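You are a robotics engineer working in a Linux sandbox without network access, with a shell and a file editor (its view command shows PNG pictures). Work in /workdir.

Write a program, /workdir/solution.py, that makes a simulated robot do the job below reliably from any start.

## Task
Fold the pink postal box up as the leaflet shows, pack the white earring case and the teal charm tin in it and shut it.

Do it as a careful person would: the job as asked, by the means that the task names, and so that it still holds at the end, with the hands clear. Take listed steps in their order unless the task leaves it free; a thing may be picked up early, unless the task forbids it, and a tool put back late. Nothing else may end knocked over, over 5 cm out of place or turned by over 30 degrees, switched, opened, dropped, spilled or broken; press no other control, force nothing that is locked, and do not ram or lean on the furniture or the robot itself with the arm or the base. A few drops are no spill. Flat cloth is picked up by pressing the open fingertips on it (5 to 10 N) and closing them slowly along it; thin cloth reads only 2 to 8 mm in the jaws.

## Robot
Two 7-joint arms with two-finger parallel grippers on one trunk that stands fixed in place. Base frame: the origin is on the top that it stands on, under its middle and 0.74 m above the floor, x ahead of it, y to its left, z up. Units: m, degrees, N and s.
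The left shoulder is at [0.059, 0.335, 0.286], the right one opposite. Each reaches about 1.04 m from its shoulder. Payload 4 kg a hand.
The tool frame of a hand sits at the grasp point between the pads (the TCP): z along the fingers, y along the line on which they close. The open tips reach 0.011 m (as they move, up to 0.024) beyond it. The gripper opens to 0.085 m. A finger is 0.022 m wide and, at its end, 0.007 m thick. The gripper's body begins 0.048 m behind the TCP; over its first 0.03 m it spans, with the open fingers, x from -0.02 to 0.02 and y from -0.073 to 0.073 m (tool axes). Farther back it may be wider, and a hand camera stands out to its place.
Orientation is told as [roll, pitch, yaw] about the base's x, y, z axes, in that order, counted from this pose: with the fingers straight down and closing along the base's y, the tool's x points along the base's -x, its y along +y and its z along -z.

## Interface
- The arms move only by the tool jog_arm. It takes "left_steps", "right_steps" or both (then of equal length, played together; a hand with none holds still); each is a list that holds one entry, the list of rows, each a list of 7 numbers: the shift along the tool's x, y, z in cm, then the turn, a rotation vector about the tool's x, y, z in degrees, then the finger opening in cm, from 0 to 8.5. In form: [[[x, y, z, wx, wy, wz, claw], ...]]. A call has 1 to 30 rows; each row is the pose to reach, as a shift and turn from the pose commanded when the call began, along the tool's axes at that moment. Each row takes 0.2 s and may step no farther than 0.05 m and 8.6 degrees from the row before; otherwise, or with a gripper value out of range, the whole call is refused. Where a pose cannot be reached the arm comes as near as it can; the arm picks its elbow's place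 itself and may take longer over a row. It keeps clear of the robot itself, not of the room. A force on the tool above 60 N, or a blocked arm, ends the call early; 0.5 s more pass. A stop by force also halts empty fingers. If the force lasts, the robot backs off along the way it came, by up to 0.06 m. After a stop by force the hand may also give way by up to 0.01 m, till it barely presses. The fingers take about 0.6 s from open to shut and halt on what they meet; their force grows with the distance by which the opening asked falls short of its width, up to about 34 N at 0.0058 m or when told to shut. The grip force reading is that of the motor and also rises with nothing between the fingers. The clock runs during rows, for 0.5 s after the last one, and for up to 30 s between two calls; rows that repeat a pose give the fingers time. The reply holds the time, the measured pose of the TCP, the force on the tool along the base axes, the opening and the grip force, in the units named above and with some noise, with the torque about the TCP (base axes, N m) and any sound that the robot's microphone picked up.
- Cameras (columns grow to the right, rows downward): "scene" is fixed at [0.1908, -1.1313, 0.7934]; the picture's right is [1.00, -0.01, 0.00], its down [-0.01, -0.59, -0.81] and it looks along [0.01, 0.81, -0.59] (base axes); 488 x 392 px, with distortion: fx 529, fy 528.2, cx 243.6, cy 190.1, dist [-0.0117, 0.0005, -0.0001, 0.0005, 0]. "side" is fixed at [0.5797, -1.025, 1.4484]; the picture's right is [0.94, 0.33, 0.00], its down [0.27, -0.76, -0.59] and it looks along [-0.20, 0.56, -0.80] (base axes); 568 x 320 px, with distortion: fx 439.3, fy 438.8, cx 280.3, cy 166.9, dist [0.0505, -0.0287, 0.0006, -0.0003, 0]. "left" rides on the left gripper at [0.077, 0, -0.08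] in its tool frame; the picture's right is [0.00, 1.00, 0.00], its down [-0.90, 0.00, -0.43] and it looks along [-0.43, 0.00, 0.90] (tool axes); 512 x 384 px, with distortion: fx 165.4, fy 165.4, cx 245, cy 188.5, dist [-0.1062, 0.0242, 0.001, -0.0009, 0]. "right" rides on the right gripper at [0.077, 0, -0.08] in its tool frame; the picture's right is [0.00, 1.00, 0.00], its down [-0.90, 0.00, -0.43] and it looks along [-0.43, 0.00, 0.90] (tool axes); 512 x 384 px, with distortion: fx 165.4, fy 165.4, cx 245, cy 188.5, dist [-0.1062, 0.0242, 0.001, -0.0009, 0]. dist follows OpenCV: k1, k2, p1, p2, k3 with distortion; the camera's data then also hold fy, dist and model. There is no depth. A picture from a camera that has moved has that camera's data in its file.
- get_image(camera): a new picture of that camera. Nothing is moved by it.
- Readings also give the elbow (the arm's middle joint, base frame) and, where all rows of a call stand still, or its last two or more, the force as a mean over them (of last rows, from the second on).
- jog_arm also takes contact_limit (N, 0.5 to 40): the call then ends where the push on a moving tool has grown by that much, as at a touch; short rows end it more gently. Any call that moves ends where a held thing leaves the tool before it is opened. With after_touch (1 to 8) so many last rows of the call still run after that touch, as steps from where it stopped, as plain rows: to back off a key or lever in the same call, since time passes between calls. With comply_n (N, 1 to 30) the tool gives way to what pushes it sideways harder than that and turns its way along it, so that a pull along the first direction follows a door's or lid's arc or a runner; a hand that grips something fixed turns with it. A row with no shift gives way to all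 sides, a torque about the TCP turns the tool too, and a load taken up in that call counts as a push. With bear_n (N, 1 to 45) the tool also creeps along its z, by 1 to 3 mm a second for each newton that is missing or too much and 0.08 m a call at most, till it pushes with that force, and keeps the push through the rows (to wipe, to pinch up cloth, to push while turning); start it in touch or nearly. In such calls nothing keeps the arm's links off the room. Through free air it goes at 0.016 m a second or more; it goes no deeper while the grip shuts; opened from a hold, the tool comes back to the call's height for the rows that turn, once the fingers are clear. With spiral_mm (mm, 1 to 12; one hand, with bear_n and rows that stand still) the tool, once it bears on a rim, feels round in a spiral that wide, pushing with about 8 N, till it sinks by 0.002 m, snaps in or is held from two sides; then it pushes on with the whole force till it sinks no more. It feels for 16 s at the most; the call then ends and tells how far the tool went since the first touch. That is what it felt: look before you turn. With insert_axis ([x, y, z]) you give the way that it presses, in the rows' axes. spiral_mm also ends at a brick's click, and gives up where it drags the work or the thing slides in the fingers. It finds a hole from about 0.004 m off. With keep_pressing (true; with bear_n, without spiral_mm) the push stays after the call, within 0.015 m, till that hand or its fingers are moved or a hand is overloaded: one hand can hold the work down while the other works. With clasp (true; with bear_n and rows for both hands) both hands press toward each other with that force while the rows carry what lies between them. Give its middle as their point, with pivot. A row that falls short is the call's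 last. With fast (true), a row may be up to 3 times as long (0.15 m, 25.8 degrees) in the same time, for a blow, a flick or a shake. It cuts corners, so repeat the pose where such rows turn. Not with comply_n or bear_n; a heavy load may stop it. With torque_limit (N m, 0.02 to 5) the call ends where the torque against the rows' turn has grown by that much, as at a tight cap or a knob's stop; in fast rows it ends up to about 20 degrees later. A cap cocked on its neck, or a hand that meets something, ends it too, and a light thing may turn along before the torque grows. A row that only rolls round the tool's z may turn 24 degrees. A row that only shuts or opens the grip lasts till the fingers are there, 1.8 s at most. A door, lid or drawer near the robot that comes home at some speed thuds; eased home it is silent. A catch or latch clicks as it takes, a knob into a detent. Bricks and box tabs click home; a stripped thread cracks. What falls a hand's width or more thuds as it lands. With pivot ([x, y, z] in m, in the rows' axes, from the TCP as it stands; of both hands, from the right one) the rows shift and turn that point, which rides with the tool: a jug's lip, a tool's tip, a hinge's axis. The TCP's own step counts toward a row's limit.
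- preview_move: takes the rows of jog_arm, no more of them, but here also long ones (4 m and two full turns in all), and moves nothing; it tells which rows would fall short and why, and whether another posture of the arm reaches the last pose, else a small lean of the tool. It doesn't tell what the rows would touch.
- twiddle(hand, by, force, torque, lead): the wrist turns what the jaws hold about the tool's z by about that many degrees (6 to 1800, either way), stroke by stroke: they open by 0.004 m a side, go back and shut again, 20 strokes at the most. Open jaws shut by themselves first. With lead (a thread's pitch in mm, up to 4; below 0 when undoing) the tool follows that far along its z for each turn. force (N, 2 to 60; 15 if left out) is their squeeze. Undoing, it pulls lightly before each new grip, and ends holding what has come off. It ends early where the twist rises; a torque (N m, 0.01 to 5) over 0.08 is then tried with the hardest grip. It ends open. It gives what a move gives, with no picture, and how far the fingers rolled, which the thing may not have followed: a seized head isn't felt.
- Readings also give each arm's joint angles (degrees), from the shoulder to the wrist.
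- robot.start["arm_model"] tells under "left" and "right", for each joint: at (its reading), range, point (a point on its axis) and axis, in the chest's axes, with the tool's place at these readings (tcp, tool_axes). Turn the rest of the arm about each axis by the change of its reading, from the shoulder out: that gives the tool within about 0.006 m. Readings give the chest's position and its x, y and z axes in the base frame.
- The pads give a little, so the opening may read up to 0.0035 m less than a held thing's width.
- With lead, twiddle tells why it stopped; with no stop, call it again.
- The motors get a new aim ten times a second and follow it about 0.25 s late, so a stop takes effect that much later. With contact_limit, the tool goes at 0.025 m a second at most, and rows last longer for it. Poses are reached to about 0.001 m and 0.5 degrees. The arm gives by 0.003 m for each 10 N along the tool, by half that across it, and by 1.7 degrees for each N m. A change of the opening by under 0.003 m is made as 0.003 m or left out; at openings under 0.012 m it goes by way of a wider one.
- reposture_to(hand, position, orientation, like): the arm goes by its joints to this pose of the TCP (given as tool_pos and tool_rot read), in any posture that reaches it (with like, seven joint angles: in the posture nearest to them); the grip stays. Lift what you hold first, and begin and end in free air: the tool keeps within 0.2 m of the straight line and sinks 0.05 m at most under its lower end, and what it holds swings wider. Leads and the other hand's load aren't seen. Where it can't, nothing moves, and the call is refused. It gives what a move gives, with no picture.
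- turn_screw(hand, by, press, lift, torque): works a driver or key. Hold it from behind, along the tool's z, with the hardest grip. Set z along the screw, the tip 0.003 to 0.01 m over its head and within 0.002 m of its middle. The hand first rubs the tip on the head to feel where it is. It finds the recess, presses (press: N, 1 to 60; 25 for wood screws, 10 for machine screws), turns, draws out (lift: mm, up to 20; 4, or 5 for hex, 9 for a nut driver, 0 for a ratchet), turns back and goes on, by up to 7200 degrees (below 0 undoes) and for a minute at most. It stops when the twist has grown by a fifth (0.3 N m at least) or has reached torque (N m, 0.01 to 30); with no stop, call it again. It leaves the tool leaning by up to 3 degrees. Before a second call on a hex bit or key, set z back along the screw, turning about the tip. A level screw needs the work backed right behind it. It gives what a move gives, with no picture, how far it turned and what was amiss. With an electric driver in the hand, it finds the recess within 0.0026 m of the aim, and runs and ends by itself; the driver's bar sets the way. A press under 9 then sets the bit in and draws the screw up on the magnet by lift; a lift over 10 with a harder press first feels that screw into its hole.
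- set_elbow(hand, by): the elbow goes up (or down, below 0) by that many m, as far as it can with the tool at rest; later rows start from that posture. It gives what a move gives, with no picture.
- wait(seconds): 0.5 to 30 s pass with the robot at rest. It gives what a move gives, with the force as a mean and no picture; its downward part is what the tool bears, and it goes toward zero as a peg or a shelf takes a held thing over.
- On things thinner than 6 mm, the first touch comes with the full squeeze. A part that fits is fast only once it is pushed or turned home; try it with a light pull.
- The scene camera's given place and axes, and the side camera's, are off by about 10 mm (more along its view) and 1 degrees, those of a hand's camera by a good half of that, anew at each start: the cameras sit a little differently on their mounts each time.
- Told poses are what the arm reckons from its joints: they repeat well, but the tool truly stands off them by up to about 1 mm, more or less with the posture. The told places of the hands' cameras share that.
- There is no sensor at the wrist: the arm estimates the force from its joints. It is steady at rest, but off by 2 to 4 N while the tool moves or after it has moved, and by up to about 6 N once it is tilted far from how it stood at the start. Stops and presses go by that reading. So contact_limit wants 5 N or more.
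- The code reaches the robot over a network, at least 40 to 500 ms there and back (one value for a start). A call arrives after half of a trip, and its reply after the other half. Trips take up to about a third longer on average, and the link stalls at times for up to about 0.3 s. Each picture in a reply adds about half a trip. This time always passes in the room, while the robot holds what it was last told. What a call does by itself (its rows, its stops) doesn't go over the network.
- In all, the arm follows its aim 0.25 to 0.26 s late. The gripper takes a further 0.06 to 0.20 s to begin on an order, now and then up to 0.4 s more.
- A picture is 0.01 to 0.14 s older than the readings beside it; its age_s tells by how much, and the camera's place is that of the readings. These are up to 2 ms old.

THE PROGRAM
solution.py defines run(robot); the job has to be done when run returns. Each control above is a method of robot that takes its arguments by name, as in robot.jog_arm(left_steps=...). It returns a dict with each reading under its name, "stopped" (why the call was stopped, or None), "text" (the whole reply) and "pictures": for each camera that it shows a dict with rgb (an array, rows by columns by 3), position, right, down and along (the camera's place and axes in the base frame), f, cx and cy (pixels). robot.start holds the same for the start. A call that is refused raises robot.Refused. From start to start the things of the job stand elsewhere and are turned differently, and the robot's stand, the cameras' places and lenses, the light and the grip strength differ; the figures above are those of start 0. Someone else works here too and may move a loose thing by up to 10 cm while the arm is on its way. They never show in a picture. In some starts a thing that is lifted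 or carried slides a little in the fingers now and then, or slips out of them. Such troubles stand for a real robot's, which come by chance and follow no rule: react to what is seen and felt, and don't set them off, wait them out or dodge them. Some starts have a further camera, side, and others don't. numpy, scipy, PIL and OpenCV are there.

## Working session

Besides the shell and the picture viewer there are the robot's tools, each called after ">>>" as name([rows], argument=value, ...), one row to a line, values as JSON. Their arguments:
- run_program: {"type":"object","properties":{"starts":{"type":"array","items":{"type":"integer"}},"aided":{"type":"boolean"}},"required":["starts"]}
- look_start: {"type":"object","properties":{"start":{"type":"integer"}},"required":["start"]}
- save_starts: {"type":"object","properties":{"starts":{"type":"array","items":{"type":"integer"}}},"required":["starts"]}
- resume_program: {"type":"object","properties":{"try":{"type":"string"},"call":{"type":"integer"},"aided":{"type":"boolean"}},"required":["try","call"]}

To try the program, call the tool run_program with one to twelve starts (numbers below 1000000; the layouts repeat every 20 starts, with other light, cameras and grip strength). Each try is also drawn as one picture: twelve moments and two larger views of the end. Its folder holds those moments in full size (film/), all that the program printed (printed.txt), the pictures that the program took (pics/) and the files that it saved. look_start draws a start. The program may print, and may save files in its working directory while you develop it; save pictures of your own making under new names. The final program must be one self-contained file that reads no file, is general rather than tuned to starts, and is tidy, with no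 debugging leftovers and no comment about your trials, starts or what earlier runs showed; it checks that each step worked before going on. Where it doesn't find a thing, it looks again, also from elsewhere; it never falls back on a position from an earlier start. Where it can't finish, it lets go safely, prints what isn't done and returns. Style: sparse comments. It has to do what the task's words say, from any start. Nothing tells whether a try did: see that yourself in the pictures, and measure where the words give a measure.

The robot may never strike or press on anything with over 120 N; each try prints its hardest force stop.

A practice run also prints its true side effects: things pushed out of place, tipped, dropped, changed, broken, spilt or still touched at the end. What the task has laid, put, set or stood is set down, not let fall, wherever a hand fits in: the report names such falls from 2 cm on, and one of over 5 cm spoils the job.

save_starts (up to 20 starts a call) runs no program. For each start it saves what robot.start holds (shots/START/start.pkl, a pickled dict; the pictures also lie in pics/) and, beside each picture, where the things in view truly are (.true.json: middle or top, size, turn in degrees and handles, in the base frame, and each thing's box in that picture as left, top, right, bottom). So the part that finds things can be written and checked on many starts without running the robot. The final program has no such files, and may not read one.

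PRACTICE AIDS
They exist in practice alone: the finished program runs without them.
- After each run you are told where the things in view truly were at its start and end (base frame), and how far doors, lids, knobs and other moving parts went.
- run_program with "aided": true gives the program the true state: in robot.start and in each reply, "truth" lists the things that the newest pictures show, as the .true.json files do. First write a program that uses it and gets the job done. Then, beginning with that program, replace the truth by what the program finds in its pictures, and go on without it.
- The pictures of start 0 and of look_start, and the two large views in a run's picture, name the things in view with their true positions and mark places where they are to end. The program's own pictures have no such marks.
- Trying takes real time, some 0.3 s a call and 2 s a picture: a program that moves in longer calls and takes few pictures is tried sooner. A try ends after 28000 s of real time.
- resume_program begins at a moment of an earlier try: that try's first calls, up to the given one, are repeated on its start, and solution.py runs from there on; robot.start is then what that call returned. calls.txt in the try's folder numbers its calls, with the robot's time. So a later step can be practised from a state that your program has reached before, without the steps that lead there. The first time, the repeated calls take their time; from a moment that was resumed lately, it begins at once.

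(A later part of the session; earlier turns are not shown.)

```bash
cd /workdir && cat dev/b_eyes.py
```

```text
CARD = 3.0
HALF_WIDTH, HALF_DEPTH, WALL, EAR_HINGE = 81.5, 66.5, 51.1, 63.3
LID_HINGE, FLAP_HINGE, WING_HINGE, FLAP = 117.6, 240.6, 76.5, 41.5
INNER_HINGE, FRONT_END = 124.4, 172.0
TRAY_FLOOR = 8.0
SPOT = ("x", "y", "yaw")

Part = namedtuple("Part", "parent out outline")
Thing = namedtuple("Thing", "name colour outline height period plain_sides")


def mirrored(half):
    return half + [(-x, y) for x, y in reversed(half)]


def blank_parts():
    """Each outline is the cut edge, from one end of the part's hinge to the other."""
    parts = {
        "floor": (None, Y, mirrored([(HALF_WIDTH, HALF_DEPTH), (HALF_WIDTH, -HALF_DEPTH)])),
        "front": ("floor", -Y, mirrored([(81, -HALF_DEPTH), (81, -LID_HINGE)])),
        "top": ("front", -Y, mirrored([(79, -LID_HINGE), (79, -INNER_HINGE)])),
        "inner": ("top", -Y, mirrored([(79, -INNER_HINGE), (79, -FRONT_END), (63, -FRONT_END), (61, -176.4),
                                       (31, -176.4), (29, -FRONT_END), (0, -FRONT_END)])),
        "back": ("floor", Y, mirrored([(81, HALF_DEPTH), (81, LID_HINGE)])),
        "lid": ("back", Y, mirrored([(WING_HINGE, LID_HINGE), (WING_HINGE, FLAP_HINGE)])),
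        "flap": ("lid", Y, mirrored([(73, FLAP_HINGE), (62, FLAP_HINGE + FLAP), (0, FLAP_HINGE + FLAP)])),
    }
    side = [(HALF_WIDTH, EAR_HINGE), (132.6, EAR_HINGE), (132.6, -EAR_HINGE), (HALF_WIDTH, -EAR_HINGE)]
    ear = [(84, EAR_HINGE), (84, 121.5), (122.5, 121.5), (131.3, 101), (131.3, EAR_HINGE)]
    wing = [(WING_HINGE, 124), (90, 128), (105, 147), (118, 175), (118, 218), (WING_HINGE, 233)]
    for k in (1, -1):
        parts["side", k] = ("floor", k * X, np.multiply(side, (k, 1)))
        parts["wing", k] = ("lid", k * X, np.multiply(wing, (k, 1)))
        for end in (1, -1):
            parts["ear", k, end] = (("side", k), end * Y, np.multiply(ear, (k, end)))
    return {name: Part(parent, out, at_height(outline, CARD / 2)) for name, (parent, out, outline) in parts.items()}


def at_height(points, z):
    return np.c_[points, np.full(len(points), z)]


def along_edges(corners):
    """Points along a closed outline, with the direction along it and out of it at each."""
    hand = np.sign(np.cross(corners, np.roll(corners, -1, 0))[:, 2].sum())
    rows = []
    for a, b in zip(corners, np.roll(corners, -1, 0)):
        n = round(norm(b - a) / 5)
        rows += [(a + (b - a) * i / n, unit(b - a), hand * np.cross(unit(b - a), Z)) for i in range(n)]
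    return np.array(rows).transpose(1, 0, 2)


PARTS = blank_parts()
EDGES = {name: along_edges(part.outline) for name, part in PARTS.items()}
TRAY = Thing("tray", "grey", np.array(mirrored([(55, 100), (55, -100)])), 12.0, 180, True)
CASE = Thing("earring case", "white", np.array(mirrored([(26, 26), (26, -26)])), 18.0, 90, False)
TIN = Thing("charm tin", "teal", np.array([(27 * cos(a), 27 * sin(a)) for a in range(0, 360, 10)]), 17.0, 10, True)


def place_of(state):
    return Place(*(state[key] for key in SPOT))


def part_frames(box):
    """Rotation and shift that take each part from the flat blank to where it is."""
    place, frames = place_of(box), {}
    for name, part in PARTS.items():
        R, shift = frames.get(part.parent, (place.R, place.origin))
        fold = rot(np.cross(part.out, Z), box[name] if part.parent else -box["tipped"] * box["back"])
        frames[name] = R @ fold, shift + R @ (part.outline[0] - fold @ part.outline[0])
    return frames


def box_faces(box, views):
    """For each view, the edges of the card's faces that are turned to it."""
    faces = [[] for _ in views]
    for name, (R, shift) in part_frames(box).items():
        edges = EDGES[name] @ R.T
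        edges[0] += shift
        for view, seen in zip(views, faces):
            seen.append(edges.copy())
            seen[-1][0] += R[:, 2] * np.sign((view.position - edges[0, 0]) @ R[:, 2]) * CARD / 2
    return faces


def thing_faces(thing, state, views):
    place = place_of(state)
    edges = along_edges(at_height(thing.outline, state["z"] + thing.height)) @ place.R.T
    edges[0] += place.origin
    faces = [[edges.copy()] for _ in views]
    for view, (seen,) in zip(views, faces):
        seen[0, :, 2] -= thing.height * thing.plain_sides * (((view.position - edges[0]) * edges[2]).sum(1) > 0)
    return faces


def ramp(value, low, high):
    return np.clip((value - low) / (high - low), 0, 1).astype(np.float32)


class View:
    """A hand camera's picture, taken with the fingers shut."""

    def __init__(self, picture, pose, mount):
        self.mount = mount
        self.position = 1000 * np.array(picture["position"])
        self.axes = np.array([picture[key] for key in ("right", "down", "along")])
        self.focus = np.array([picture["f"], picture.get("fy", picture["f"])])
        self.centre = np.array([picture["cx"], picture["cy"]])
        self.distortion = picture.get("dist", np.zeros(5))
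        rgb = cv2.GaussianBlur(picture["rgb"].astype(np.float32), (0, 0), 0.6)
        self.shape = rgb.shape[:2]
        gripper = [(18, y, z) for y, z in mirrored([(18, 30), (20, -8), (45, -18), (90, -50), (130, -85)])]
        self.clear = 1 - self.filled([along_edges(np.array(gripper))[0] @ pose.R.T + pose.p])
        r, g, b = rgb.transpose(2, 0, 1)
        level = rgb.mean(2) + 20
        pink, warm, light = (r - g + 0.6 * (b - g)) / level, (r - b) / level, rgb.min(2)
        wood = (self.clear > 0) & (warm > 0.25) & (pink < 0.6 * warm)
        if wood.sum() < 500:
            wood = self.clear > 0
        wood_pink, wood_warm, wood_light = (np.median(layer[wood]) for layer in (pink, warm, light))
        self.colours = {
            "pink": ramp(pink - wood_pink, 0, 0.32),
            "teal": ramp((g - r) / level, 0, 0.5),
            "grey": ramp(wood_warm - warm, 0.05, 0.45) * ramp(pink - wood_pink, 0.3, 0.15),
            "white": ramp(light / wood_light, 1.0, 2.2),
        }

    def project(self, points):
        q = (points - self.position) @ self.axes.T - self.mount[:3]
        q = q + np.cross(np.radians(self.mount[3:]), q)
        p = np.clip(q[..., :2] / np.maximum(q[..., 2:], 5), -3, 3)
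        k1, k2, p1, p2, k3 = self.distortion
        r2 = (p * p).sum(-1, keepdims=True)
        p = p * (1 + r2 * (k1 + r2 * (k2 + r2 * k3)) + 2 * (p @ [p2, p1])[..., None]) + r2 * [p2, p1]
        return p * self.focus + self.centre

    def filled(self, outlines):
        mask = np.zeros(self.shape, np.uint8)
        for outline in outlines:
            cv2.fillPoly(mask, [np.round(self.project(outline) * 8).astype(np.int32)], 1, shift=3)
        return mask

    @staticmethod
    def sample(layer, pixels):
        return cv2.remap(layer, pixels.astype(np.float32), None, cv2.INTER_LINEAR)

    def across(self, edges, offsets):
        """Pixels on short lines that cross the edges outward."""
        at, ahead, out = self.project(np.array([edges[0], edges[0] + edges[1], edges[0] + edges[2]]))
        normal = (ahead - at)[:, ::-1] * [1, -1]
        normal *= np.sign(((out - at) * normal).sum(1))[:, None] / (np.linalg.norm(normal, axis=1)[:, None] + 1e-9)
        return at[:, None] + normal[:, None] * np.array(offsets)[:, None], at, normal

    def match(self, faces, colour, reach):
        """Finds the outline of the faces within `reach` pixels; also tells how many points were looked for."""
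        edges, offsets = np.concatenate(faces, 1), np.arange(-reach - 2, reach + 2.1, 0.5)
        lines, at, normal = self.across(edges, offsets)
        covered = self.filled([face[0] for face in faces])
        wanted = self.sample(self.clear, lines).all(1) & ~self.sample(covered, (at + 3 * normal)[:, None]).any(1)
        profile = self.sample(self.colours[colour], lines)
        drop = profile[:, :-6] - profile[:, 6:]
        best = 1 + np.argmax((drop * (1 - 0.4 * (offsets[3:-3] / reach) ** 2))[:, 1:-1], 1)
        before, peak, after = (drop[np.arange(len(best)), best + i] for i in (-1, 0, 1))
        offset = offsets[best + 3] + np.clip((after - before) / (4 * np.maximum(2 * peak - before - after, 1e-3)), -0.3, 0.3)
        ok = wanted & (peak > 0.3)
        return ok, normal[ok], ((at * normal).sum(1) + offset)[ok], wanted.sum()


def fit(views, faces_of, colour, state, spreads, mounts=(), reaches=(8, 4, 2, 2)):
    """Moves the keys of `spreads` (and the camera mounts) till the outline lies on the pictures' edges.

    Returns the share of the outline that does."""
    slots = [(state, key, state[key], spread) for key, spread in spreads.items()]
    slots += [(mount, i, 0.0, 4.0 if i < 3 else 0.5) for mount in mounts for i in range(6)]

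    def misses(values):
        for (store, key, start, spread), value in zip(slots, values):
            store[key] = start + spread * value
        parts = [(view.project(np.concatenate(faces, 1)[0, ok]) * normal).sum(1) - found
                 for view, faces, (ok, normal, found, _) in zip(views, faces_of(state, views), matches)]
        return np.concatenate(parts)

    values, unit_steps = np.zeros(len(slots)), np.eye(len(slots))
    for reach in reaches:
        matches = [view.match(faces, colour, reach) for view, faces in zip(views, faces_of(state, views))]
        miss = misses(values)
        slope = np.array([(misses(values + 0.01 * step) - miss) / 0.01 for step in unit_steps]).T
        change = np.zeros(len(slots))
        for _ in range(8):
            weighted = slope.T / (1 + ((miss + slope @ change) / (0.3 * reach)) ** 2)
            change = -np.linalg.solve(weighted @ slope + unit_steps, weighted @ miss + values)
        values = values + change
        miss = misses(values)
    return (abs(miss) < 1.5).sum() / max(sum(match[3] for match in matches), 20)


class Eyes:
    def __init__(self, arms):
        self.arms = arms
        self.mounts = {h: np.zeros(6) for h in HANDS}
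        self.box = dict.fromkeys([*SPOT, "tipped", *PARTS], 0.0)
        self.locked = set()
        self.views = []

    def take(self):
        self.arms.wait(0.5)
        self.views = [View(self.arms.robot.get_image(camera=h)["pictures"][h], self.arms.pose(h), self.mounts[h])
                      for h in HANDS]
        return self.views

    def overlap(self, box):
        both = either = 0
        for view, faces in zip(self.views, box_faces(box, self.views)):
            model, seen = view.filled([face[0] for face in faces]), view.colours["pink"] > 0.6
            both += np.count_nonzero(model & seen & view.clear)
            either += np.count_nonzero((model | seen) & view.clear)
        return both / max(either, 1)

    def climb(self, box, steps):
        best = self.overlap(box)
        for step in steps:
            for _ in range(8):
                before = best
                for key, by in (("x", step), ("x", -step), ("y", step), ("y", -step), ("yaw", step / 3), ("yaw", -step / 3)):
                    other = {**box, key: box[key] + by}
                    score = self.overlap(other)
                    if score > best:
                        best, box = score, other
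                if best == before:
                    break
        return box

    def search(self):
        """Looks for the box over the whole table, as folded as it was last seen."""
        cells = [(x, y) for x in range(80, 481, 80) for y in range(-280, 281, 80)]
        guesses = [{**self.box, "x": x, "y": y, "yaw": yaw} for x, y in cells for yaw in range(0, 360, 45)]
        guesses = [self.box] + sorted(guesses, key=self.overlap)[-6:]
        self.box.update(self.climb(max((self.climb(box, (30, 12)) for box in guesses), key=self.overlap), (5,)))

    def cut_edge(self, box, name):
        """How plainly the pictures show the part's cut edge where `box` has it."""
        total = 0.0
        for view, faces in zip(self.views, box_faces(box, self.views)):
            cut = (EDGES[name][0] - PARTS[name].outline[0]) @ PARTS[name].out > 10
            lines = view.across(faces[list(PARTS).index(name)][:, cut], (-2.0, 1.2))[0]
            inside, outside = view.sample(view.colours["pink"], lines).T
            total += ((inside - outside) * view.sample(view.clear, lines).all(1)).mean()
        return total / len(self.views)

    def sweep(self, name):
        def score(angle):
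            box = {**self.box, name: angle}
            return self.cut_edge(box, name) + 8 * self.overlap(box)

        self.box[name] = max(range(0, 112, 2), key=score)

    def follow(self, changed=(), calibrate=False):
        """Brings the model of the box up to date; tells whether it agrees with the pictures."""
        known = dict(self.box)
        for lost in (False, True):
            if lost:
                self.box.update(known)
                self.search()
            if "back" in changed:
                self.box["tipped"] = max((0, 1), key=lambda tipped: self.overlap(dict(self.box, tipped=tipped)))
            for reaches in ((10, 6, 3), (4, 2, 2)):
                for name in changed:
                    self.sweep(name)
                loose = {name: 5.0 for name in PARTS if name not in self.locked and self.box[name] > 3}
                self.agreement = fit(self.views, box_faces, "pink", self.box, dict(loose, x=30.0, y=30.0, yaw=10.0),
                                self.mounts.values() if calibrate else (), reaches)
            if self.agreement > 0.65:
                return True
        self.box.update(known)
        return False

    def from_above(self, colour, z):
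        """The colour over the table at height z, in 2 mm cells, and where each cell is."""
        cells = np.stack(np.meshgrid(np.arange(0, 680, 2.0), np.arange(-440, 500, 2.0), [z]), -1)[:, :, 0]
        total = seen = 0
        for view in self.views:
            pixels = view.project(cells)
            clear = view.sample(view.clear, pixels) * ((view.position[2] - z) / np.linalg.norm(cells - view.position, axis=2)) ** 3
            total, seen = total + view.sample(view.colours[colour], pixels) * clear, seen + clear
        return (total / (seen + 1e-6)).astype(np.float32), cells

    def find(self, thing):
        """Where the thing lies and how high its underside is, or None."""
        z = 0.0 if thing is TRAY else TRAY_FLOOR / 2
        layer, cells = self.from_above(thing.colour, z + thing.height)
        if thing is CASE:
            layer *= self.from_above("grey", z + thing.height)[0]
        half = int(np.linalg.norm(thing.outline, axis=1).max() / 2) + 10
        guesses = []
        for yaw in range(0, thing.period, 10):
            inside = np.zeros((2 * half + 1,) * 2, np.float32)
            cv2.fillPoly(inside, [np.round(thing.outline @ rot(Z, yaw)[:2, :2].T / 2 + half).astype(np.int32)], 1)
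            around = cv2.dilate(inside, cv2.getStructuringElement(cv2.MORPH_ELLIPSE, (15, 15))) - inside
            score = cv2.filter2D(layer, -1, inside / inside.sum() - around / around.sum())
            guesses.append((score.max(), *cells.reshape(-1, 3)[score.argmax(), :2], yaw))
        state = dict(zip(SPOT, max(guesses)[1:]), z=z)
        spreads = dict(x=20.0, y=20.0, yaw=10.0, z=0.1 if thing is TRAY else 5.0)
        self.agreement = fit(self.views, partial(thing_faces, thing), thing.colour, state, spreads, reaches=(5, 3, 2))
        return (place_of(state), state["z"]) if self.agreement > 0.5 else None
```

```bash
cd /workdir && cat dev/c_job.py
```

```text
CLEAR, HIGH = 75.0, 185.0
TRAY_ASIDE = Place(290, 240, 90)
TURNING = Place(250, -100, 90)
FRONT_OUT = Place(275, 0, 90)
LID_OUT = Place(197, 0, -90)
TIPPING = Place(200, -40, -135)
CLOSING = Place(250, -100, -103)


class Panel(namedtuple("Panel", "box hinge out length camera")):
    """A panel that is folded up by the pad of the finger on its outer side."""

    def finger(self, angle, under, squeeze, lean, w, forward=0.0):
        """The pad reaches `under` past the free edge and is aimed `squeeze` toward the hinge."""
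        along, outer = self.out * cos(angle) + Z * sin(angle), self.out * sin(angle) - Z * cos(angle)
        pad = self.out * sin(lean) + Z * cos(lean) if angle < 90 - lean else along
        tip = np.r_[self.hinge, CARD / 2] + along * (self.length - squeeze) + outer * CARD / 2 - pad * under
        tip[2] = max(tip[2], 14 * sin(lean) - 2.9)
        leans = self.out[:2] * lean + forward * np.array([cos(self.camera), sin(self.camera)])
        return self.box.hand(tip, self.camera, leans, w, self.out)


class Job:
    def __init__(self, robot):
        self.arms = Arms(robot)
        self.eyes = Eyes(self.arms)

    @property
    def box(self):
        return Place(*(self.eyes.box[key] for key in SPOT))

    def outward(self, h):
        return SIDE[h] * int(np.sign(self.box.R[1, 0]))

    def overhead(self, x, y, camera=0, height=HIGH):
        near = norm(self.arms.aim["left"].p - self.arms.aim["right"].p) < 200
        self.arms.rise(HANDS, height - 15, apart=45 * near)
        self.arms.fly({h: BASE.hand([x, y + 105 * SIDE[h], height], camera, (8, 0)) for h in HANDS})
        return self.eyes.take()

    def survey(self):
        views = [view for camera in (0, -85, 85) for view in self.overhead(275, -camera / 4, camera)]
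        self.eyes.survey(views)

    def look(self, *changed):
        x, y, _ = self.box.world([0, 60, 0])
        self.eyes.follow(self.overhead(max(x + 30, 270), np.clip(y, -70, 70)), changed)

    def approach(self, goals, height=CLEAR):
        """Brings hands over their goals, and a hand without one out of the way."""
        aside = {h: BASE.hand([375, 260 * SIDE[h] - 45, HIGH], 0) for h in HANDS if h not in goals}
        self.arms.fly({**aside, **{h: shifted(pose, Z * (height - tip_of(pose)[2])) for h, pose in goals.items()}})

    def step(self, name, action, done, tries=3):
        for _ in range(tries):
            try:
                action()
            except Stopped as stop:
                print(f"{name}: {stop}")
                self.let_go()
            if done():
                return
        raise Failed(name)

    def let_go(self):
        self.arms.rise(HANDS, HIGH)

    def slide_tray(self, start, goal):
        arms, h = self.arms, "left"
        change = np.subtract(goal, start)
        change[2] = wrap(change[2])
        early = goal != TRAY_ASIDE
        places = [Place(*(start + change * [f, f, np.clip(1.4 * f - 0.4 * (not early), 0, 1)]))
                  for f in np.linspace(0, 1, 15)]

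        def grip(place, y, z=TRAY_FLOOR + 0.7, w=0):
            return place.hand([-52.5, y, z], -90, w=w)

        y = max((0, -35, 35, -70, 70), key=lambda y: min(256, *(arms.posture(h, grip(p, y))[0] for p in places)))
        self.approach({h: grip(start, y, w=20)})
        arms.move({h: [grip(start, y, 18, 20), grip(start, y, w=20)] + [grip(start, y)] * 3}, step=20)
        self.note("tray %.1f" % arms.opening(h))
        arms.move({h: [grip(place, y) for place in places]}, step=15, turn=6, carrying=True)
        self.note("tray %.1f" % arms.opening(h))
        arms.move({h: [grip(goal, y, w=20)] * 3 + [grip(goal, y, CLEAR, 20)]})

    def drag(self, points, goal, top):
        """Slides the box under fingertips that press on it."""
        arms, box = self.arms, self.box
        change = np.subtract(goal, box)
        change[2] = wrap(change[2])

        def press(h, f, z):
            place = Place(*(box + 1.12 * f * change))
            return BASE.hand(place.world([*points[h][:2], top + z]), (f - 0.5) * change[2], (10, 0))

        self.approach({h: press(h, 0, 0) for h in points}, top + 50)
        arms.fly({h: press(h, 0, 10) for h in points})
        arms.move({h: press(h, 0, -2) for h in points}, step=4)
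        arms.move({h: [press(h, f, -2) for f in np.linspace(0, 1, 10)] for h in points}, step=12)
        self.note("dragged")
        arms.rise(points, top + 50)

    def bring_blank(self):
        box = self.box
        turn = wrap(FRONT_OUT.yaw - box.yaw)
        if abs(turn) < 4:
            self.drag({"left": (0, 0)}, FRONT_OUT._replace(yaw=box.yaw), CARD)
        elif box.x < TURNING.x - 15 or box.y < TURNING.y - 15:
            self.drag({"left": (0, 0)}, Place(TURNING.x + 10, max(box.y, TURNING.y + 10), box.yaw), CARD)
        else:
            across = box.R.T @ rot(Z, -turn / 2) @ Y
            self.drag({h: 95 * SIDE[h] * across for h in HANDS}, FRONT_OUT, CARD)

    def holder(self, h, x, y, camera, lean=12):
        k = self.outward(h)
        return self.box.hand([k * x, y, CARD + 1], camera, (k * lean, 0))

    def begin(self, worker, start, hold, press, height=CLEAR):
        """Brings the worker to `start` while the other hand presses the card down with `press` newtons."""
        arms, goals = self.arms, {OTHER[worker]: hold, worker: start}
        self.approach(goals, height)
        arms.fly({h: shifted(pose, Z * 8) for h, pose in goals.items()})
        arms.move({OTHER[worker]: shifted(hold, -Z * press / 3), worker: start}, step=4)

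    def fold_up(self, h, part, panel, hold, top, squeeze=9, dwell=5):
        """Lifts the edge by friction till it stays off the table, then bends it over from underneath."""
        arms, at = self.arms, panel.finger
        low = max(15, self.eyes.box[part] - 15)
        if low > 15:
            self.begin(h, at(low, 12, -4, 15, 40, 3), hold, 25, panel.length + 25)
        else:
            self.begin(h, at(0, 2, -8, 6, 60), hold, 25)
            lift = [at(a, 1 if a else 2, squeeze * (1 - a / 200), 6, 60) for a in (*range(0, 71, 10), 60, 50)]
            arms.move({h: lift}, step=panel.length / 9)
            self.note("lift")
            arms.move({h: [at(40, 3, -7, 10, 60), at(20, 6, -7, 15, 45, 3), at(low, 12, -4, 15, 40, 3)]})
            self.note("under")
        arms.move({h: [at(a, 12, 2.5 * (a < 60), 14 + a / 16, 30, 7) for a in np.linspace(low + 10, top, 13)]})
        arms.wait(dwell)
        self.note("held")
        arms.move({h: [at(a, 6, 0, 20, 40, 7) for a in np.linspace(top - 15, top - 70, 5)]})
        if top < 130:
            arms.move({h: at(top - 70, 6, -12, 20, 40, 7)})
        arms.rise(HANDS, panel.length + 25)

    def fold_side(self, h):
        k = self.outward(h)
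        panel = Panel(self.box, (k * HALF_WIDTH, -25), k * X, WALL, -90)
        self.fold_up(h, ("side", k), panel, self.holder(OTHER[h], 25, 30, -90), 145)

    def fold_front(self):
        panel = Panel(self.box, (-10, -HALF_DEPTH), -Y, FRONT_END - HALF_DEPTH, 180)
        self.fold_up("right", "front", panel, self.holder("left", 28, 50, 180, 15), 97, 6, 3)

    def fold_wing(self, h):
        k = self.outward(h)
        panel = Panel(self.box, (k * WING_HINGE, 188), k * X, FLAP, 90)
        self.fold_up(h, ("wing", k), panel, self.holder(OTHER[h], 40, 143, 90, 16), 147)

    def fold_flap(self):
        # Creased only lightly: its spring against the front wall keeps the lid shut.
        panel = Panel(self.box, (10, FLAP_HINGE), Y, FLAP, 0)
        self.fold_up("right", "flap", panel, self.holder("left", 30, 143, 180, 20), 120, dwell=1)

    def fold_ear(self, h, end):
        arms, k = self.arms, self.outward(h)
        up, inward = np.array([k * cos(86), 0, sin(86)]), np.array([-k * sin(86), 0, cos(86)])
        corner = np.array([k * HALF_WIDTH, end * EAR_HINGE, CARD / 2])

        def at(angle, gap=0.0, radius=36.0, height=14.0):
            along, outer = end * Y * cos(angle) + inward * sin(angle), end * Y * sin(angle) - inward * cos(angle)
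            gap += CARD / 2 + 11 * abs(sin(angle)) + 13 * abs(cos(angle))
            return self.box.hand(corner + up * height + along * radius + outer * gap, 90 * end, (k * 4, end * 4))

        self.begin(h, at(0, 14), self.holder(OTHER[h], 25, 45 if end < 0 else -25, 90 * end), 18)
        arms.move({h: [at(a) for a in range(3, 154, 15)]})
        arms.wait(4)
        self.note("held")
        way = [at(a) for a in range(135, 44, -15)]
        if end < 0:
            # The side is still loose and has sagged: stand it up again.
            way += [at(0, 15)] + [at(0, gap, -20, 30) for gap in (15, -5, -5, 8)]
        arms.move({h: way}, step=25)
        arms.rise(HANDS, CLEAR)

    def roll_front(self):
        """Rolls the inner wall over the ears, squeezes it upright and presses its tabs into the slots."""
        arms, box, h, x = self.arms, self.box, "right", -10

        def roll(angle, lean, wall=88):
            top = np.array([x, -HALF_DEPTH - WALL * cos(wall), CARD / 2 + WALL * sin(wall)])
            gap = np.interp(angle, (-30, 30, 90), (14, 6, 2))
            tip = top + rot(X, -0.45 * angle) @ [0, 0, 6.8] + rot(X, -angle) @ [0, -gap, 32]
            w = (tip[1] + 70) / cos(lean)
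            return box.hand(tip, 180, (0, -lean), w if w > 18 else 0, Y)

        first = roll(-62, 42, 28)
        self.begin(h, shifted(first, -30 * box.R[:, 1]), self.holder("left", 28, 50, 180, 15), 25, 115)
        arms.move({h: [first, roll(-40, 42, 48), roll(-15, 42, 68), roll(5, 42, 82), roll(25, 42)]}, step=10)
        self.note("25")
        arms.move({h: [roll(*at) for at in ((45, 42), (60, 40), (75, 37), (90, 34))]}, step=6)
        self.note("90")
        arms.move({h: [roll(*at) for at in ((105, 30), (120, 24), (135, 17), (150, 9))]}, step=6)
        self.note("150")
        arms.move({h: [box.hand([x, y, z], 180, w=34, finger=Y) for y, z in ((-37, 10), (-36, 4.5))]}, step=4)
        self.note("low")
        for y, w in ((-54, 26), (-56, 20), (-58, 12), (-60, 0), (-63, 0)):
            arms.move({h: [box.hand([x, y, 5], 180, w=w)] * 2})
            self.note("w %.1f" % arms.opening(h))
        latched = 8 < arms.opening(h) < 11.5
        arms.move({h: [box.hand([x, -EAR_HINGE, z], 180, w=30 if latched else 70) for z in (7, 7, 7, 70)]}, step=20)
        if latched:
            arms.move({h: [box.hand([0, -EAR_HINGE, 62], 180)] * 3})
            arms.move({h: box.hand([0, -EAR_HINGE, 49], 180)}, step=4)
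            self.note("press")
        arms.rise(HANDS, CLEAR)

    def carry(self, *stops):
        """Takes the box by its front wall through (place, tilt about the back edge, dwell) stops."""
        arms, h = self.arms, "right"

        def grip(at, z=24, w=0):
            place = Place(*at[:3])
            pose, R = place.hand([0, -EAR_HINGE, z], 180, w=w), rot(place.R[:, 0], -at[3])
            hinge = place.world([0, HALF_DEPTH, CARD / 2])
            return Pose(hinge + R @ (pose.p - hinge), R @ pose.R, w)

        at = np.array([*self.box, self.eyes.box["tilt"]])
        above = grip(at, CLEAR, 36)
        self.approach({h: above}, tip_of(above)[2] + self.eyes.box["back"] / 2)
        arms.move({h: [above, grip(at, w=36)] + [grip(at)] * 3}, step=15)
        self.note("grip %.1f" % arms.opening(h))
        for place, tilt, dwell in stops:
            change = np.array([*place, tilt]) - at
            change[2] = wrap(change[2] - 45) + 45
            steps = np.linspace(0, 1, 2 + int(norm(change[2:]) / 6.5))
            arms.move({h: [grip(at + f * change) for f in steps]}, step=15, carrying=True)
            at = at + change
            self.eyes.box.update(zip((*SPOT, "tilt"), at))
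            if dwell:
                arms.wait(dwell)
        self.note("slid %.1f" % arms.opening(h))
        arms.move({h: [grip(at, w=36)] * 3 + [grip(at, CLEAR, 36)]}, step=20)

    def pack(self, thing, item, base, x):
        arms, h, width = self.arms, "left", np.ptp(thing.outline[:, 0])

        def grip(place, tip, camera, lean, w=width - 8):
            return place.hand(tip, camera, (lean * cos(camera), lean * sin(camera)), width)._replace(w=w)

        camera, lean = wrap(item.yaw, thing.period) - item.yaw, 16
        self.approach({h: grip(item, [0, 0, 95], camera, lean, 76)})
        low = [0, 0, base + 7]
        arms.move({h: [grip(item, low, camera, lean, 76)] + [grip(item, low, camera, lean)] * 3}, step=20)
        self.note("grip %.1f" % arms.opening(h))
        arms.rise([h], 90)
        arms.fly({h: grip(self.box, [x, 2, 90], 0, lean)})
        arms.move({h: [grip(self.box, [x, 2, z], 0, lean) for z in (20, 14, 9.5)]}, step=20)
        self.note("down %.1f" % arms.opening(h))
        arms.move({h: [grip(self.box, [x, 2, 10], 0, lean, width + 8)] * 2})
        arms.rise([h], 95)

    def shut(self):
        """One hand pushes the lid over; the other holds the rim, then stops the box, then tucks the flap in."""
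        arms, box, h, helper = self.arms, self.box, "right", "left"

        def push(wall, lid, radius, gap=0.0, lean=44):
            angle, lean = wall + lid, lean - lid / 3.5
            gap += CARD / 2 + 11 * abs(sin(angle + lean))
            hinge = np.array([20, HALF_DEPTH + WALL * cos(wall), CARD / 2 + WALL * sin(wall)])
            return box.hand(hinge + rot(X, angle) @ [0, radius, -gap], 90, (lid / 6, lean))

        def rim(x, y, z, lean=27):
            return box.hand([x, y, z], 90, (lean / 4 - 13, -lean))

        self.approach({h: push(36, 0, 190, 40, 30), helper: rim(-10, -66, 55)}, HIGH - 10)
        arms.fly({h: push(36, 0, 190, 40, 30), helper: rim(-10, -66, 85)})
        arms.fly({h: push(36, 0, 45, 30), helper: rim(-10, -66, 63)})
        arms.move({helper: rim(-10, -66, 48)}, step=4)
        self.note("start")
        arms.move({h: [push(wall, 15, 30 + wall / 4) for wall in (30, 40, 50, 60, 75, 90)]
                   + [push(90, 35, 56), push(90, 48, 60)]}, step=10)
        self.note("48")
        arms.move({helper: [rim(-10, -66, 60), rim(15, -85, 56), rim(15, -82, 42), rim(15, -78, 42)]}, step=10)
        self.note("stop")
        arms.move({h: push(90, 63, 64)}, step=6)
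        self.note("63")
        arms.move({helper: [rim(-10, -100, 50), rim(-40, -105, 55, 8), rim(-40, -100, 76, 8)]}, step=20)
        arms.move({helper: [rim(-40, y, z, 8) for y, z in ((-88, 72), (-78, 61), (-66, 56), (-66, 50))]}, step=5)
        self.note("tuck")
        arms.move({h: [push(90, lid, 43 + lid / 3) for lid in (70, 77, 82)]}, step=4)
        self.note("82")
        arms.move({helper: [rim(-40, -68, 59, 8), rim(-40, -105, 76, 8)]}, step=10)
        arms.move({h: push(90, 90, 74, -5)}, step=3)
        arms.wait(5)
        self.note("press")
        arms.rise(HANDS, CLEAR)

    def is_at(self, place, *changed):
        self.look(*changed)
        return norm(self.box.origin - place.origin) < 12 and abs(wrap(self.box.yaw - place.yaw)) < 4

    def is_folded(self, part, least):
        self.look(part)
        return self.eyes.box[part] > least

    def fold_part(self, name, part, least, action, *args):
        self.step(name, lambda: action(*args), lambda: self.is_folded(part, least))

    def stage1(self):
        self.arms.unwind({h: BASE.hand([400, 190 * SIDE[h], 250], 0) for h in HANDS})
        self.survey()
        home = self.eyes.find(TRAY)
        facing = heading(self.arms.shoulder["left"] - home.origin)
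        self.home = home = home._replace(yaw=facing + wrap(home.yaw - facing, 180))
        self.slide_tray(home, TRAY_ASIDE)
        self.look()
        self.step("bring the blank", self.bring_blank, lambda: self.is_at(FRONT_OUT), 8)
        self.survey()

    def stage2(self):
        for h in HANDS:
            self.fold_part("fold a side", ("side", self.outward(h)), 77, self.fold_side, h)
        for h in HANDS:
            self.fold_part("fold a front ear", ("ear", self.outward(h), -1), 70, self.fold_ear, h, -1)

    def stage3(self):
        self.fold_part("fold the front wall", "front", 28, self.fold_front)
        self.roll_front()
        self.eyes.box.update(front=90, top=82, inner=98)
        self.look()

    def stage4(self):
        self.step("turn", lambda: self.carry((Place(260, 20, 180), 0, 0), (LID_OUT, 0, 0)), lambda: self.is_at(LID_OUT))
        for h in HANDS:
            self.fold_part("fold a back ear", ("ear", self.outward(h), 1), 70, self.fold_ear, h, 1)
        self.carry((TIPPING, 0, 0), (TIPPING, 90, 5), (TIPPING, 0, 0), (LID_OUT, 0, 0), (LID_OUT, 45, 0))
        self.eyes.box["back"] = 42
        self.look("tilt")

    def stage5(self):
        for h in HANDS:
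            self.fold_part("fold a wing", ("wing", self.outward(h)), 78, self.fold_wing, h)
        self.fold_part("fold the flap", "flap", 50, self.fold_flap)

    def stage6(self):
        self.step("set down", lambda: self.carry((self.box, 0, 0), (CLOSING, 0, 0)), lambda: self.is_at(CLOSING, "back"))
        for thing, x in ((CASE, 33), (TIN, -33)):
            self.overhead(300, 120)
            self.pack(thing, self.eyes.find(thing), TRAY_FLOOR, x)
            self.look()

    def stage7(self):
        self.shut()
        self.look("lid")

    def stage8(self):
        self.overhead(300, 120)
        tray = self.eyes.find(TRAY)
        tray = tray._replace(yaw=90 + wrap(tray.yaw - 90, 180))
        self.drag({"left": (0, 0)}, Place(200, -170, self.box.yaw), 52)
        self.look()
        self.slide_tray(tray, self.home)
        self.overhead(300, 60)
```

```bash
cd /workdir && cat dev/dbg.py dev/e.py mock.py mockall.sh vt.py
```

```text
import builtins, time
_LOG = open("log.txt", "w")
np.set_printoptions(precision=1, suppress=True, linewidth=200)
def log(*a): builtins.print(*a, file=_LOG, flush=True)
class Spy:
    def __init__(s, robot):
        s.r = robot; s.start = robot.start; s.Refused = robot.Refused; s.truth = {}; s.n = 0; s.t = 0; s.s = None
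        if "left_tool_pos" not in s.start: s.start = robot.wait(seconds=0.5)
        s.take(s.start)
    def take(s, rep):
        if "left_tool_pos" in rep: s.s = rep; s.t = rep["t"]
        t = rep.get("truth")
        if t:
            for x in (t["things"] if isinstance(t, dict) else t): s.truth[x["name"].replace("pink postal box ", "")] = dict(x, t=s.t)
    def __getattr__(s, name):
        f = getattr(s.r, name)
        def g(**kw):
            t0 = s.t; rep = f(**kw); s.n += 1; s.take(rep)
            if name != "get_image":
                extra = [l for l in rep["text"].split("\n") if l and not l.startswith(("t:", "left_", "right_", "chest", "stops so far", "left joints allow", "right joints allow"))]
                if name != "set_elbow" and (extra or rep["stopped"]): log("   #%d" % s.n, name, "%.1fs" % (s.t - t0), str(extra)[:200])
            return rep
        return g
    def place(s, mock=None, name="pink postal box"):
        if mock is not None and type(s.r).__name__ == "Mock": return mock
        b = s.truth[name]; return Place(1000 * b["centre"][0], 1000 * b["centre"][1], b["yaw"])
    last = {}
    def changed(s, n, v):
        if abs(s.last.get(n, 0) - v) < 0.9: return False
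        s.last[n] = v; return True
    def show(s, tag="", joints=False):
        T = s.truth; out = ["#%d" % s.n, tag, "t=%.0f" % s.t]
        if "pink postal box" in T:
            b = T["pink postal box"]
            out += ["%d,%d,%d,%d" % (*np.round(np.array(b["centre"]) * 1000), b["yaw"]), b.get("tilt") or "", " ".join("%s=%.0f" % ("".join(w[0] for w in n.split()), x["now"]) for n, x in sorted(T.items()) if "now" in x and x["t"] >= s.t - 3 and s.changed(n, x["now"]))]
        out += ["F%.0f,%.0f,%.0f" % tuple(s.s[h + "_force"]) for h in HANDS]
        if joints: out += [np.round(s.s["left_joint angles"]), np.round(s.s["right_joint angles"])]
        log(*out)

import pickle
NAMES = {"front": "front wall", "top": "wall top", "inner": "inner wall", "back": "back wall", "lid": "lid", "flap": "lid flap"}
for k, n in ((1, "right"), (-1, "left")):
    NAMES.update({("side", k): n + " side", ("wing", k): n + " lid wing", ("ear", k, 1): n + " back ear", ("ear", k, -1): n + " front ear"})
def true_state(T):
    b = T["pink postal box"]; st = {k: T.get(n, {}).get("now", 0.0) for k, n in NAMES.items()}
    tilt = b.get("tilt") or 0; tilt = tilt if tilt > 5 else 0
    if tilt: tilt = st["back"]
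    c = 1000 * np.array(b["centre"]); yaw = b["yaw"]
    if not tilt and "back wall" in T and "front wall" in T:
        P = [(PARTS[k].outline[[0, -1]].mean(0), 1000 * np.array(T[NAMES[k]]["pivot"])) for k in PARTS if k != "floor" and k[0] not in ("ear", "wing") and NAMES[k] in T and T[NAMES[k]]["t"] == b["t"] and (PARTS[k].parent == "floor" or abs(st[PARTS[k].parent]) + abs(st.get(PARTS[PARTS[k].parent].parent, 0)) < 3)] + [(np.zeros(3), c)]
        a, w = (np.array([p[i][0] + 1j * p[i][1] for p in P]) for i in (0, 1)); r = ((w - w.mean()) * (a - a.mean()).conj()).sum(); r /= abs(r)
        o = w.mean() - r * a.mean(); c = np.array([o.real, o.imag, 0]); yaw = np.degrees(np.angle(r))
    c = c - rot(Z, yaw) @ Y * 66.5 * (1 - cos(tilt))
    return dict(st, x=c[0], y=c[1], yaw=yaw, tilt=tilt)
THING = {"tray": "order board", "earring case": "white earring case", "charm tin": "teal charm tin"}
class TrueEyes:
    def __init__(s, S, arms): s.S = S; s.arms = arms; s.mock = type(S.r).__name__ == "Mock"; s.box = true_state(S.truth)
    def take(s):
        if s.mock: return []
        s.arms.wait(0.5)
        V = [(h, s.S.get_image(camera=h)["pictures"][h]) for h in HANDS]
        pickle.dump(dict(pics=V, poses={h: tuple(s.arms.pose(h)) for h in HANDS}, truth=s.S.truth), open("look%03d.pkl" % s.S.n, "wb"))
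        return V
    def survey(s, views): s.follow(views, ())
    def follow(s, views, changed):
        if s.mock:
            for c in changed: s.box[c] = {"tilt": 42, "back": 40}.get(c, 85)
        else: s.box = true_state(s.S.truth); s.S.show("LOOK")
    def find(s, thing): p = s.S.place(None, THING[thing.name]); log(thing.name, np.array(p)); return p

def run(robot):
    S = Spy(robot); J = Job(S); A = J.arms; J.note = S.show
    J.eyes = TrueEyes(S, A)
    if J.eyes.mock:
        drag = J.drag
        def d(p, g, t): drag(p, g, t); J.eyes.box.update(zip(SPOT, g))
        J.drag = d
        st = J.slide_tray
        def t(a, b):
            st(a, b)
            for n, y in (("order board", 0), ("white earring case", 44), ("teal charm tin", -44)):
                x = [t for t in robot.T if t["name"] == n][0]; x["centre"] = b.world([0, y, 0]) / 1000; x["yaw"] = b.yaw
        J.slide_tray = t
    try:
        for k in range(1, 9): log("   # STAGE", k, S.n); getattr(J, "stage%d" % k)()
    except (Failed, Stopped) as e: log("   # FAILED", e)
"""kinematic dry run: python3 mock.py start"""
import sys, pickle, os, numpy as np
from kin import *
from tools_truth import truth
from scipy.spatial import cKDTree
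def cloud(w):
    P=[]; t=tip_reach(w)
    def box(x0,x1,y0,y1,d0,d1,ref=24):
        for x in np.linspace(x0,x1,max(2,int((x1-x0)/10)+1)):
            for y in np.linspace(y0,y1,max(2,int(abs(y1-y0)/10)+1)):
                for d in np.linspace(d0,d1,max(2,int((d1-d0)/10)+1)): P.append((x,y,ref-d))
    def cyl(r,d0,d1):
        for d in np.arange(d0,d1,10):
            for a in range(0,360,15): P.append((r*cos(a),r*sin(a),24-d))
    for s in (1,-1):
        box(-11,11,s*w/2,s*(w/2+5),0,7,t); box(-11,11,s*w/2,s*(w/2+13),7,42,t)
        for f in np.linspace(0,1,6): 
            y=(w/2+32)*(1-f)+(67+w/14)*f; box(-18,18,s*(y-15),s*y,48+47*f,50+47*f,t*(1-f)+24*f)
    box(-21,21,-45,45,72,133); cyl(39,133,175); cyl(44,175,330); box(-60,-30,-15,15,113,152); box(65,105,-22,22,100,148); box(40,92,-45,45,168,208)
    return np.array(P)
class Refused(Exception): pass
class Mock:
    Refused=Refused
    def __init__(s,i):
        s.start=pickle.load(open(f'/workdir/shots/{i}/start.pkl','rb')); s.M=s.start['arm_model']
        s.T=list(truth(i).values()); s.start['truth']=s.T; s.t=0; s.n=0
        s.q={h:np.array(s.start[h+'_joint angles'],float) for h in HANDS}; s.w={h:85. for h in HANDS}
        s.cmd={h:fk(s.M[h],s.q[h])[0] for h in HANDS}; s.hook=None
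    def jac(s,h,q):
        p,P,A=fk(s.M[h],q); return p,P,np.vstack([np.cross(A,p.p-P).T/1000,A.T])
    def ik(s,h,goal,q=None,it=8):
        q=s.q[h].copy() if q is None else np.array(q,float); lo,hi=np.array(s.M[h]['range']).T
        for _ in range(it):
            p,P,J=s.jac(h,q); e=np.r_[(goal.p-p.p)/1000,np.radians(p.R@turn_between(p.R,goal.R))]
            if norm(e)<1e-4: break
            dq=np.degrees(J.T@np.linalg.solve(J@J.T+1e-4*np.eye(6),e)); q=np.clip(q+dq*min(1,20/abs(dq).max()),lo,hi)
        return q,norm(e[:3])<.003 and norm(e[3:])<.03
    def rep(s,text=''):
        r={'t':s.t,'stopped':None,'text':text,'truth':s.T,'chest position':[0,0,.286]}
        for h in HANDS:
            p,P,A=fk(s.M[h],s.q[h])
            r.update({h+'_tool_pos':p.p/1000,h+'_tool_rot':Rotation.from_matrix(p.R@DOWN).as_euler('xyz',degrees=True),h+'_force':[0,0,0],h+'_gripper_width':s.w[h]/1000,h+'_finger_force':0,h+'_joint angles':s.q[h].copy(),h+'_elbow':P[3]/1000})
        return r
    def points(s,h):
        p,P,A=fk(s.M[h],s.q[h]); k=round(s.w[h]/5)*5
        if k not in CL: CL[k]=cloud(k)
        return CL[k]@p.R.T+p.p,P
    def check(s,W):
        C={h:s.points(h) for h in HANDS}
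        d=cKDTree(C['left'][0]).query(C['right'][0],distance_upper_bound=80)[0].min(); W['hands']=min(W.get('hands',99),d)
        F={h:np.linspace(C[h][1][3],C[h][1][5],12) for h in HANDS}
        W['arms']=min(W.get('arms',99),cKDTree(F['left']).query(F['right'])[0].min()-100,*[cKDTree(C[OTHER[h]][0]).query(F[h])[0].min()-50 for h in HANDS])
        for h in HANDS:
            c=C[h][0]
            W['wall']=min(W.get('wall',99),470-max(c[:,1].max(),F[h][:,1].max()+50))
            W['mast']=min(W.get('mast',99),(np.hypot(c[:,0],c[:,1])-50)[c[:,2]<130].min(initial=99))
            W['base']=min(W.get('base',99),(np.hypot(c[:,0]-60,abs(c[:,1])-330)-55).min())
            W['table']=min(W.get('table',99),c[:,2].min()+45)
            if s.hook: s.hook(h,c,W)
    def jog_arm(s,fast=False,**kw):
        text=''; W={}; rows={h:kw[h+'_steps'][0] for h in HANDS if h+'_steps' in kw}; c0=dict(s.cmd); bad=set()
        for h,r in rows.items():
            r=np.array([[0]*7]+r); lim=3 if fast else 1
            if len(r)>31 or np.linalg.norm(np.diff(r[:,:3],axis=0),axis=1).max()>5*lim or r[:,6].max()>8.5 or r[:,6].min()<0: raise Refused('rows')
        for k in range(len(r)-1):
            for h in rows:
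                x=np.array(rows[h][k]); g=Pose(c0[h].p+c0[h].R@x[:3]*10,c0[h].R@rot(x[3:6],norm(x[3:6])),0)
                q,ok=s.ik(h,g)
                if abs(q-s.q[h]).max()>45: text+='%s jump %s; '%(h,np.round(q-s.q[h]))
                s.q[h]=q; s.cmd[h]=g; s.w[h]=x[6]*10
                if not ok and h not in bad: bad.add(h); text+=h+' hand out of reach row %d %s; '%(k,np.round(q))
            s.check(W); s.t+=.2
        for h in bad: s.cmd[h]=fk(s.M[h],s.q[h])[0]
        s.t+=.7
        return s.rep(text+' '.join('%s=%.0f'%x for x in W.items() if x[1]<7.5))
    def set_elbow(s,hand,by):
        h=hand
        for _ in range(60):
            p,P,J=s.jac(h,s.q[h]); n=np.linalg.svd(J)[2][-1]; best=None
            for sg in (3,-3):
                q,ok=s.ik(h,s.cmd[h],s.q[h]+sg*n)
                if ok and fk(s.M[h],q)[1][3][2]>P[3][2]+.1: best=q
            if best is None: break
            s.q[h]=best
        s.t+=1.5; return s.rep()
    def reposture_to(s,hand,position,orientation,like):
        s.cmd[hand]=Pose(np.array(position)*1000,Rotation.from_euler('xyz',orientation,degrees=True).as_matrix()@DOWN,0)
        s.q[hand],ok=s.ik(hand,s.cmd[hand],like,60); s.t+=7
        if not ok: raise Refused('reposture')
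        return s.rep()
    def wait(s,seconds): s.t+=seconds; return s.rep()
    def get_image(s,camera): return {'truth':s.T,'pictures':{camera:s.start['pictures'][camera]}}
CL={}
if __name__=='__main__':
    src=open('solution.py').read(); m=Mock(int(sys.argv[1])); os.chdir('/tmp'); G={}; exec(compile(src,'/workdir/solution.py','exec'),G)
    try: G['run'](m)
    finally: os.system("grep -B1 '^   #' /tmp/log.txt | grep -v '^--' | cut -c1-200 | head -%s"%(sys.argv[2] if len(sys.argv)>2 else 40)); print('t',m.t)
for i in ${@:-$(seq 0 19)}; do echo -n "$i: "; python3 mock.py $i 600 2>&1 | grep -E '^   #|^t |Error' | grep -v STAGE | sed 's/jog_arm [0-9.]*s//; s/   #//' | cut -c1-90 | tr '\n' ' ' | tr -d "[]'"; echo; done
"""offline vision test: python3 vt.py data/DIR"""
import sys,glob,pickle,time
exec(open('dev/a_rig.py').read()+open('dev/b_eyes.py').read())
np.set_printoptions(precision=1,suppress=True,linewidth=200)
src=open('dev/dbg.py').read(); exec(src[src.index('NAMES = {'):src.index('class TrueEyes')])
def load(E,f):
    d=pickle.load(open(f,'rb')); T=true_state(d['truth']); T['tipped']=float(T.pop('tilt',0)>0) if 'tilt' in T else T['tipped']
    return [View(p,Pose(*d['poses'][h]),E.mounts[h]) for h,p in d['pics']],T,d
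def draw(E,d,faces,name,sc=2):
    out=[]
    for (h,p),v,F in zip(d['pics'],E.views[-2:],faces[-2:]):
        im=cv2.resize(p['rgb'],None,fx=sc,fy=sc,interpolation=cv2.INTER_CUBIC)
        for f in F:
            for u in v.project(f[0]): cv2.circle(im,tuple(np.round((u+.5)*sc-.5).astype(int).tolist()),0,(0,0,255),1)
        out.append(im)
    cv2.imwrite(name,np.hstack(out)[...,::-1])
def short(k): return k if isinstance(k,str) else k[0][0]+''.join('+' if i>0 else '-' for i in k[1:])
def things(E,d):
    o=''
    for th in (TRAY,CASE,TIN):
        r=E.find(th); t=d['truth'][THING[th.name]]; c=np.array(t['centre'])*1000
        o+=' | '+('none' if r is None else '%.1f,%.1f,%.0f,z%.0f'%(r[0].x-c[0],r[0].y-c[1],wrap(r[0].yaw-t['yaw'],th.period)*(th is not TIN),r[1]))+' a%.2f'%E.agreement
    return o
if __name__=='__main__':
    E=Eyes(None); F=sorted(glob.glob(sys.argv[1]+'/*.pkl')); i=0
    yawed=lambda f: abs(pickle.load(open(f,'rb'))['poses']['left'][1][1,0])>.5
    while i<len(F):
        t0=time.time(); V,T,d=load(E,F[i]); cal=i+2<len(F) and yawed(F[i+1]); n=F[i][-7:-4]
        E.views=V
        if cal:
            if i==0: E.search()
            E.views=V+load(E,F[i+1])[0]+load(E,F[i+2])[0]; i+=2
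        i+=1
        if T['inner']>80 and not E.locked:
            L={'front':90,'top':82,'inner':98,**{('side',k):89 for k in (1,-1)},**{('ear',k,-1):90 for k in (1,-1)}}; E.box.update(L); E.locked=set(L)
        ch=[k for k in NAMES if k not in E.locked and abs(T[k]-E.box[k])>10]
        if T['tipped']!=E.box['tipped'] or 'back' in ch: E.box['back']=42 if T['back']<70 else 90; ch=list({*ch,'back'})
        if T['lid']>80: E.box.update({'lid':92,'back':90,'flap':88,('wing',1):88,('wing',-1):88}); ch=['lid']
        if i>3 and np.hypot(T['x']-E.box['x'],T['y']-E.box['y'])>10: E.box.update(x=T['x']+4,y=T['y']-4,yaw=T['yaw']+2)
        ok=E.follow(ch,cal); B=E.box
        print(n,'' if ok else 'LOST','a%.2f'%E.agreement,'%.1f,%.1f,%.1f'%(B['x']-T['x'],B['y']-T['y'],wrap(B['yaw']-T['yaw'])),' '.join('%s%.0f/%.0f'%(short(k)+':',B[k],T[k]) for k in NAMES if k not in E.locked and (abs(B[k]-T[k])>2.5 or k in ch)),things(E,d) if len(sys.argv)>2 and (cal or T['flap']>30 or i==4) else '','%.0fs'%(time.time()-t0))
        if cal: print('   ',E.mounts['left'],E.mounts['right'])
        else: draw(E,d,box_faces(B,E.views),'v/f%s.png'%n)
```

```bash
cd /workdir && ls runs | tail -20 && ls runs/045_start5 runs/045_start5/film && ls data/045_5 && ls v | head -80 && nproc && free -g && ls start0 start0/pics
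```

```text
027_start12
028_start12
029_start12
030_start12
031_start12
032_start12
033_start12
034_start12
035_start12
036_start12
037_start12
038_start12
039_start12
040_start12
041_start12
042_start12
043_start12
044_start12
045_start5
045_start6
runs/045_start5:
calls.txt
film
film.png
log.txt
look007.pkl
look013.pkl
look023.pkl
look032.pkl
look042.pkl
look053.pkl
look063.pkl
look073.pkl
look078.pkl
look085.pkl
look095.pkl
look109.pkl
look124.pkl
look136.pkl
look148.pkl
look166.pkl
look181.pkl
look202.pkl
look212.pkl
look224.pkl
look236.pkl
look250.pkl
look265.pkl
look279.pkl
look294.pkl
look305.pkl
look311.pkl
look325.pkl
look330.pkl
look343.pkl
pics
printed.txt
solution.py

runs/045_start5/film:
00_0s.png
01_22s.png
02_61s.png
03_83s.png
04_117s.png
05_148s.png
06_210s.png
07_265s.png
08_368s.png
09_462s.png
10_599s.png
11_663s.png
look007.pkl
look013.pkl
look023.pkl
look032.pkl
look042.pkl
look053.pkl
look063.pkl
look073.pkl
look078.pkl
look085.pkl
look095.pkl
look109.pkl
look124.pkl
look136.pkl
look148.pkl
look166.pkl
look181.pkl
look202.pkl
look212.pkl
look224.pkl
look236.pkl
look250.pkl
look265.pkl
look279.pkl
look294.pkl
look305.pkl
look311.pkl
look325.pkl
look330.pkl
look343.pkl
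all_scene.png
all_side.png
blank.png
f031.png
f032.png
f041.png
f042.png
f051.png
f053.png
f061.png
f063.png
f073.png
f096.png
f109.png
f111.png
f123.png
f124.png
f136.png
f148.png
f153.png
f166.png
f174.png
f181.png
f185.png
f197.png
f202.png
f209.png
f212.png
f223.png
f224.png
f236.png
f238.png
f250.png
f252.png
f265.png
f267.png
f278.png
f279.png
f283.png
f294.png
f295.png
f300.png
f305.png
f311.png
f313.png
f325.png
f330.png
f343.png
leaf1.png
m.png
top.png
2
               total        used        free      shared  buff/cache   available
Mem:               3           0           3           0           0           3
Swap:              0           0           0
start0:
pics

start0/pics:
000_left.json
000_left.png
000_right.json
000_right.png
000_scene.json
000_scene.png
000_side.json
000_side.png
```

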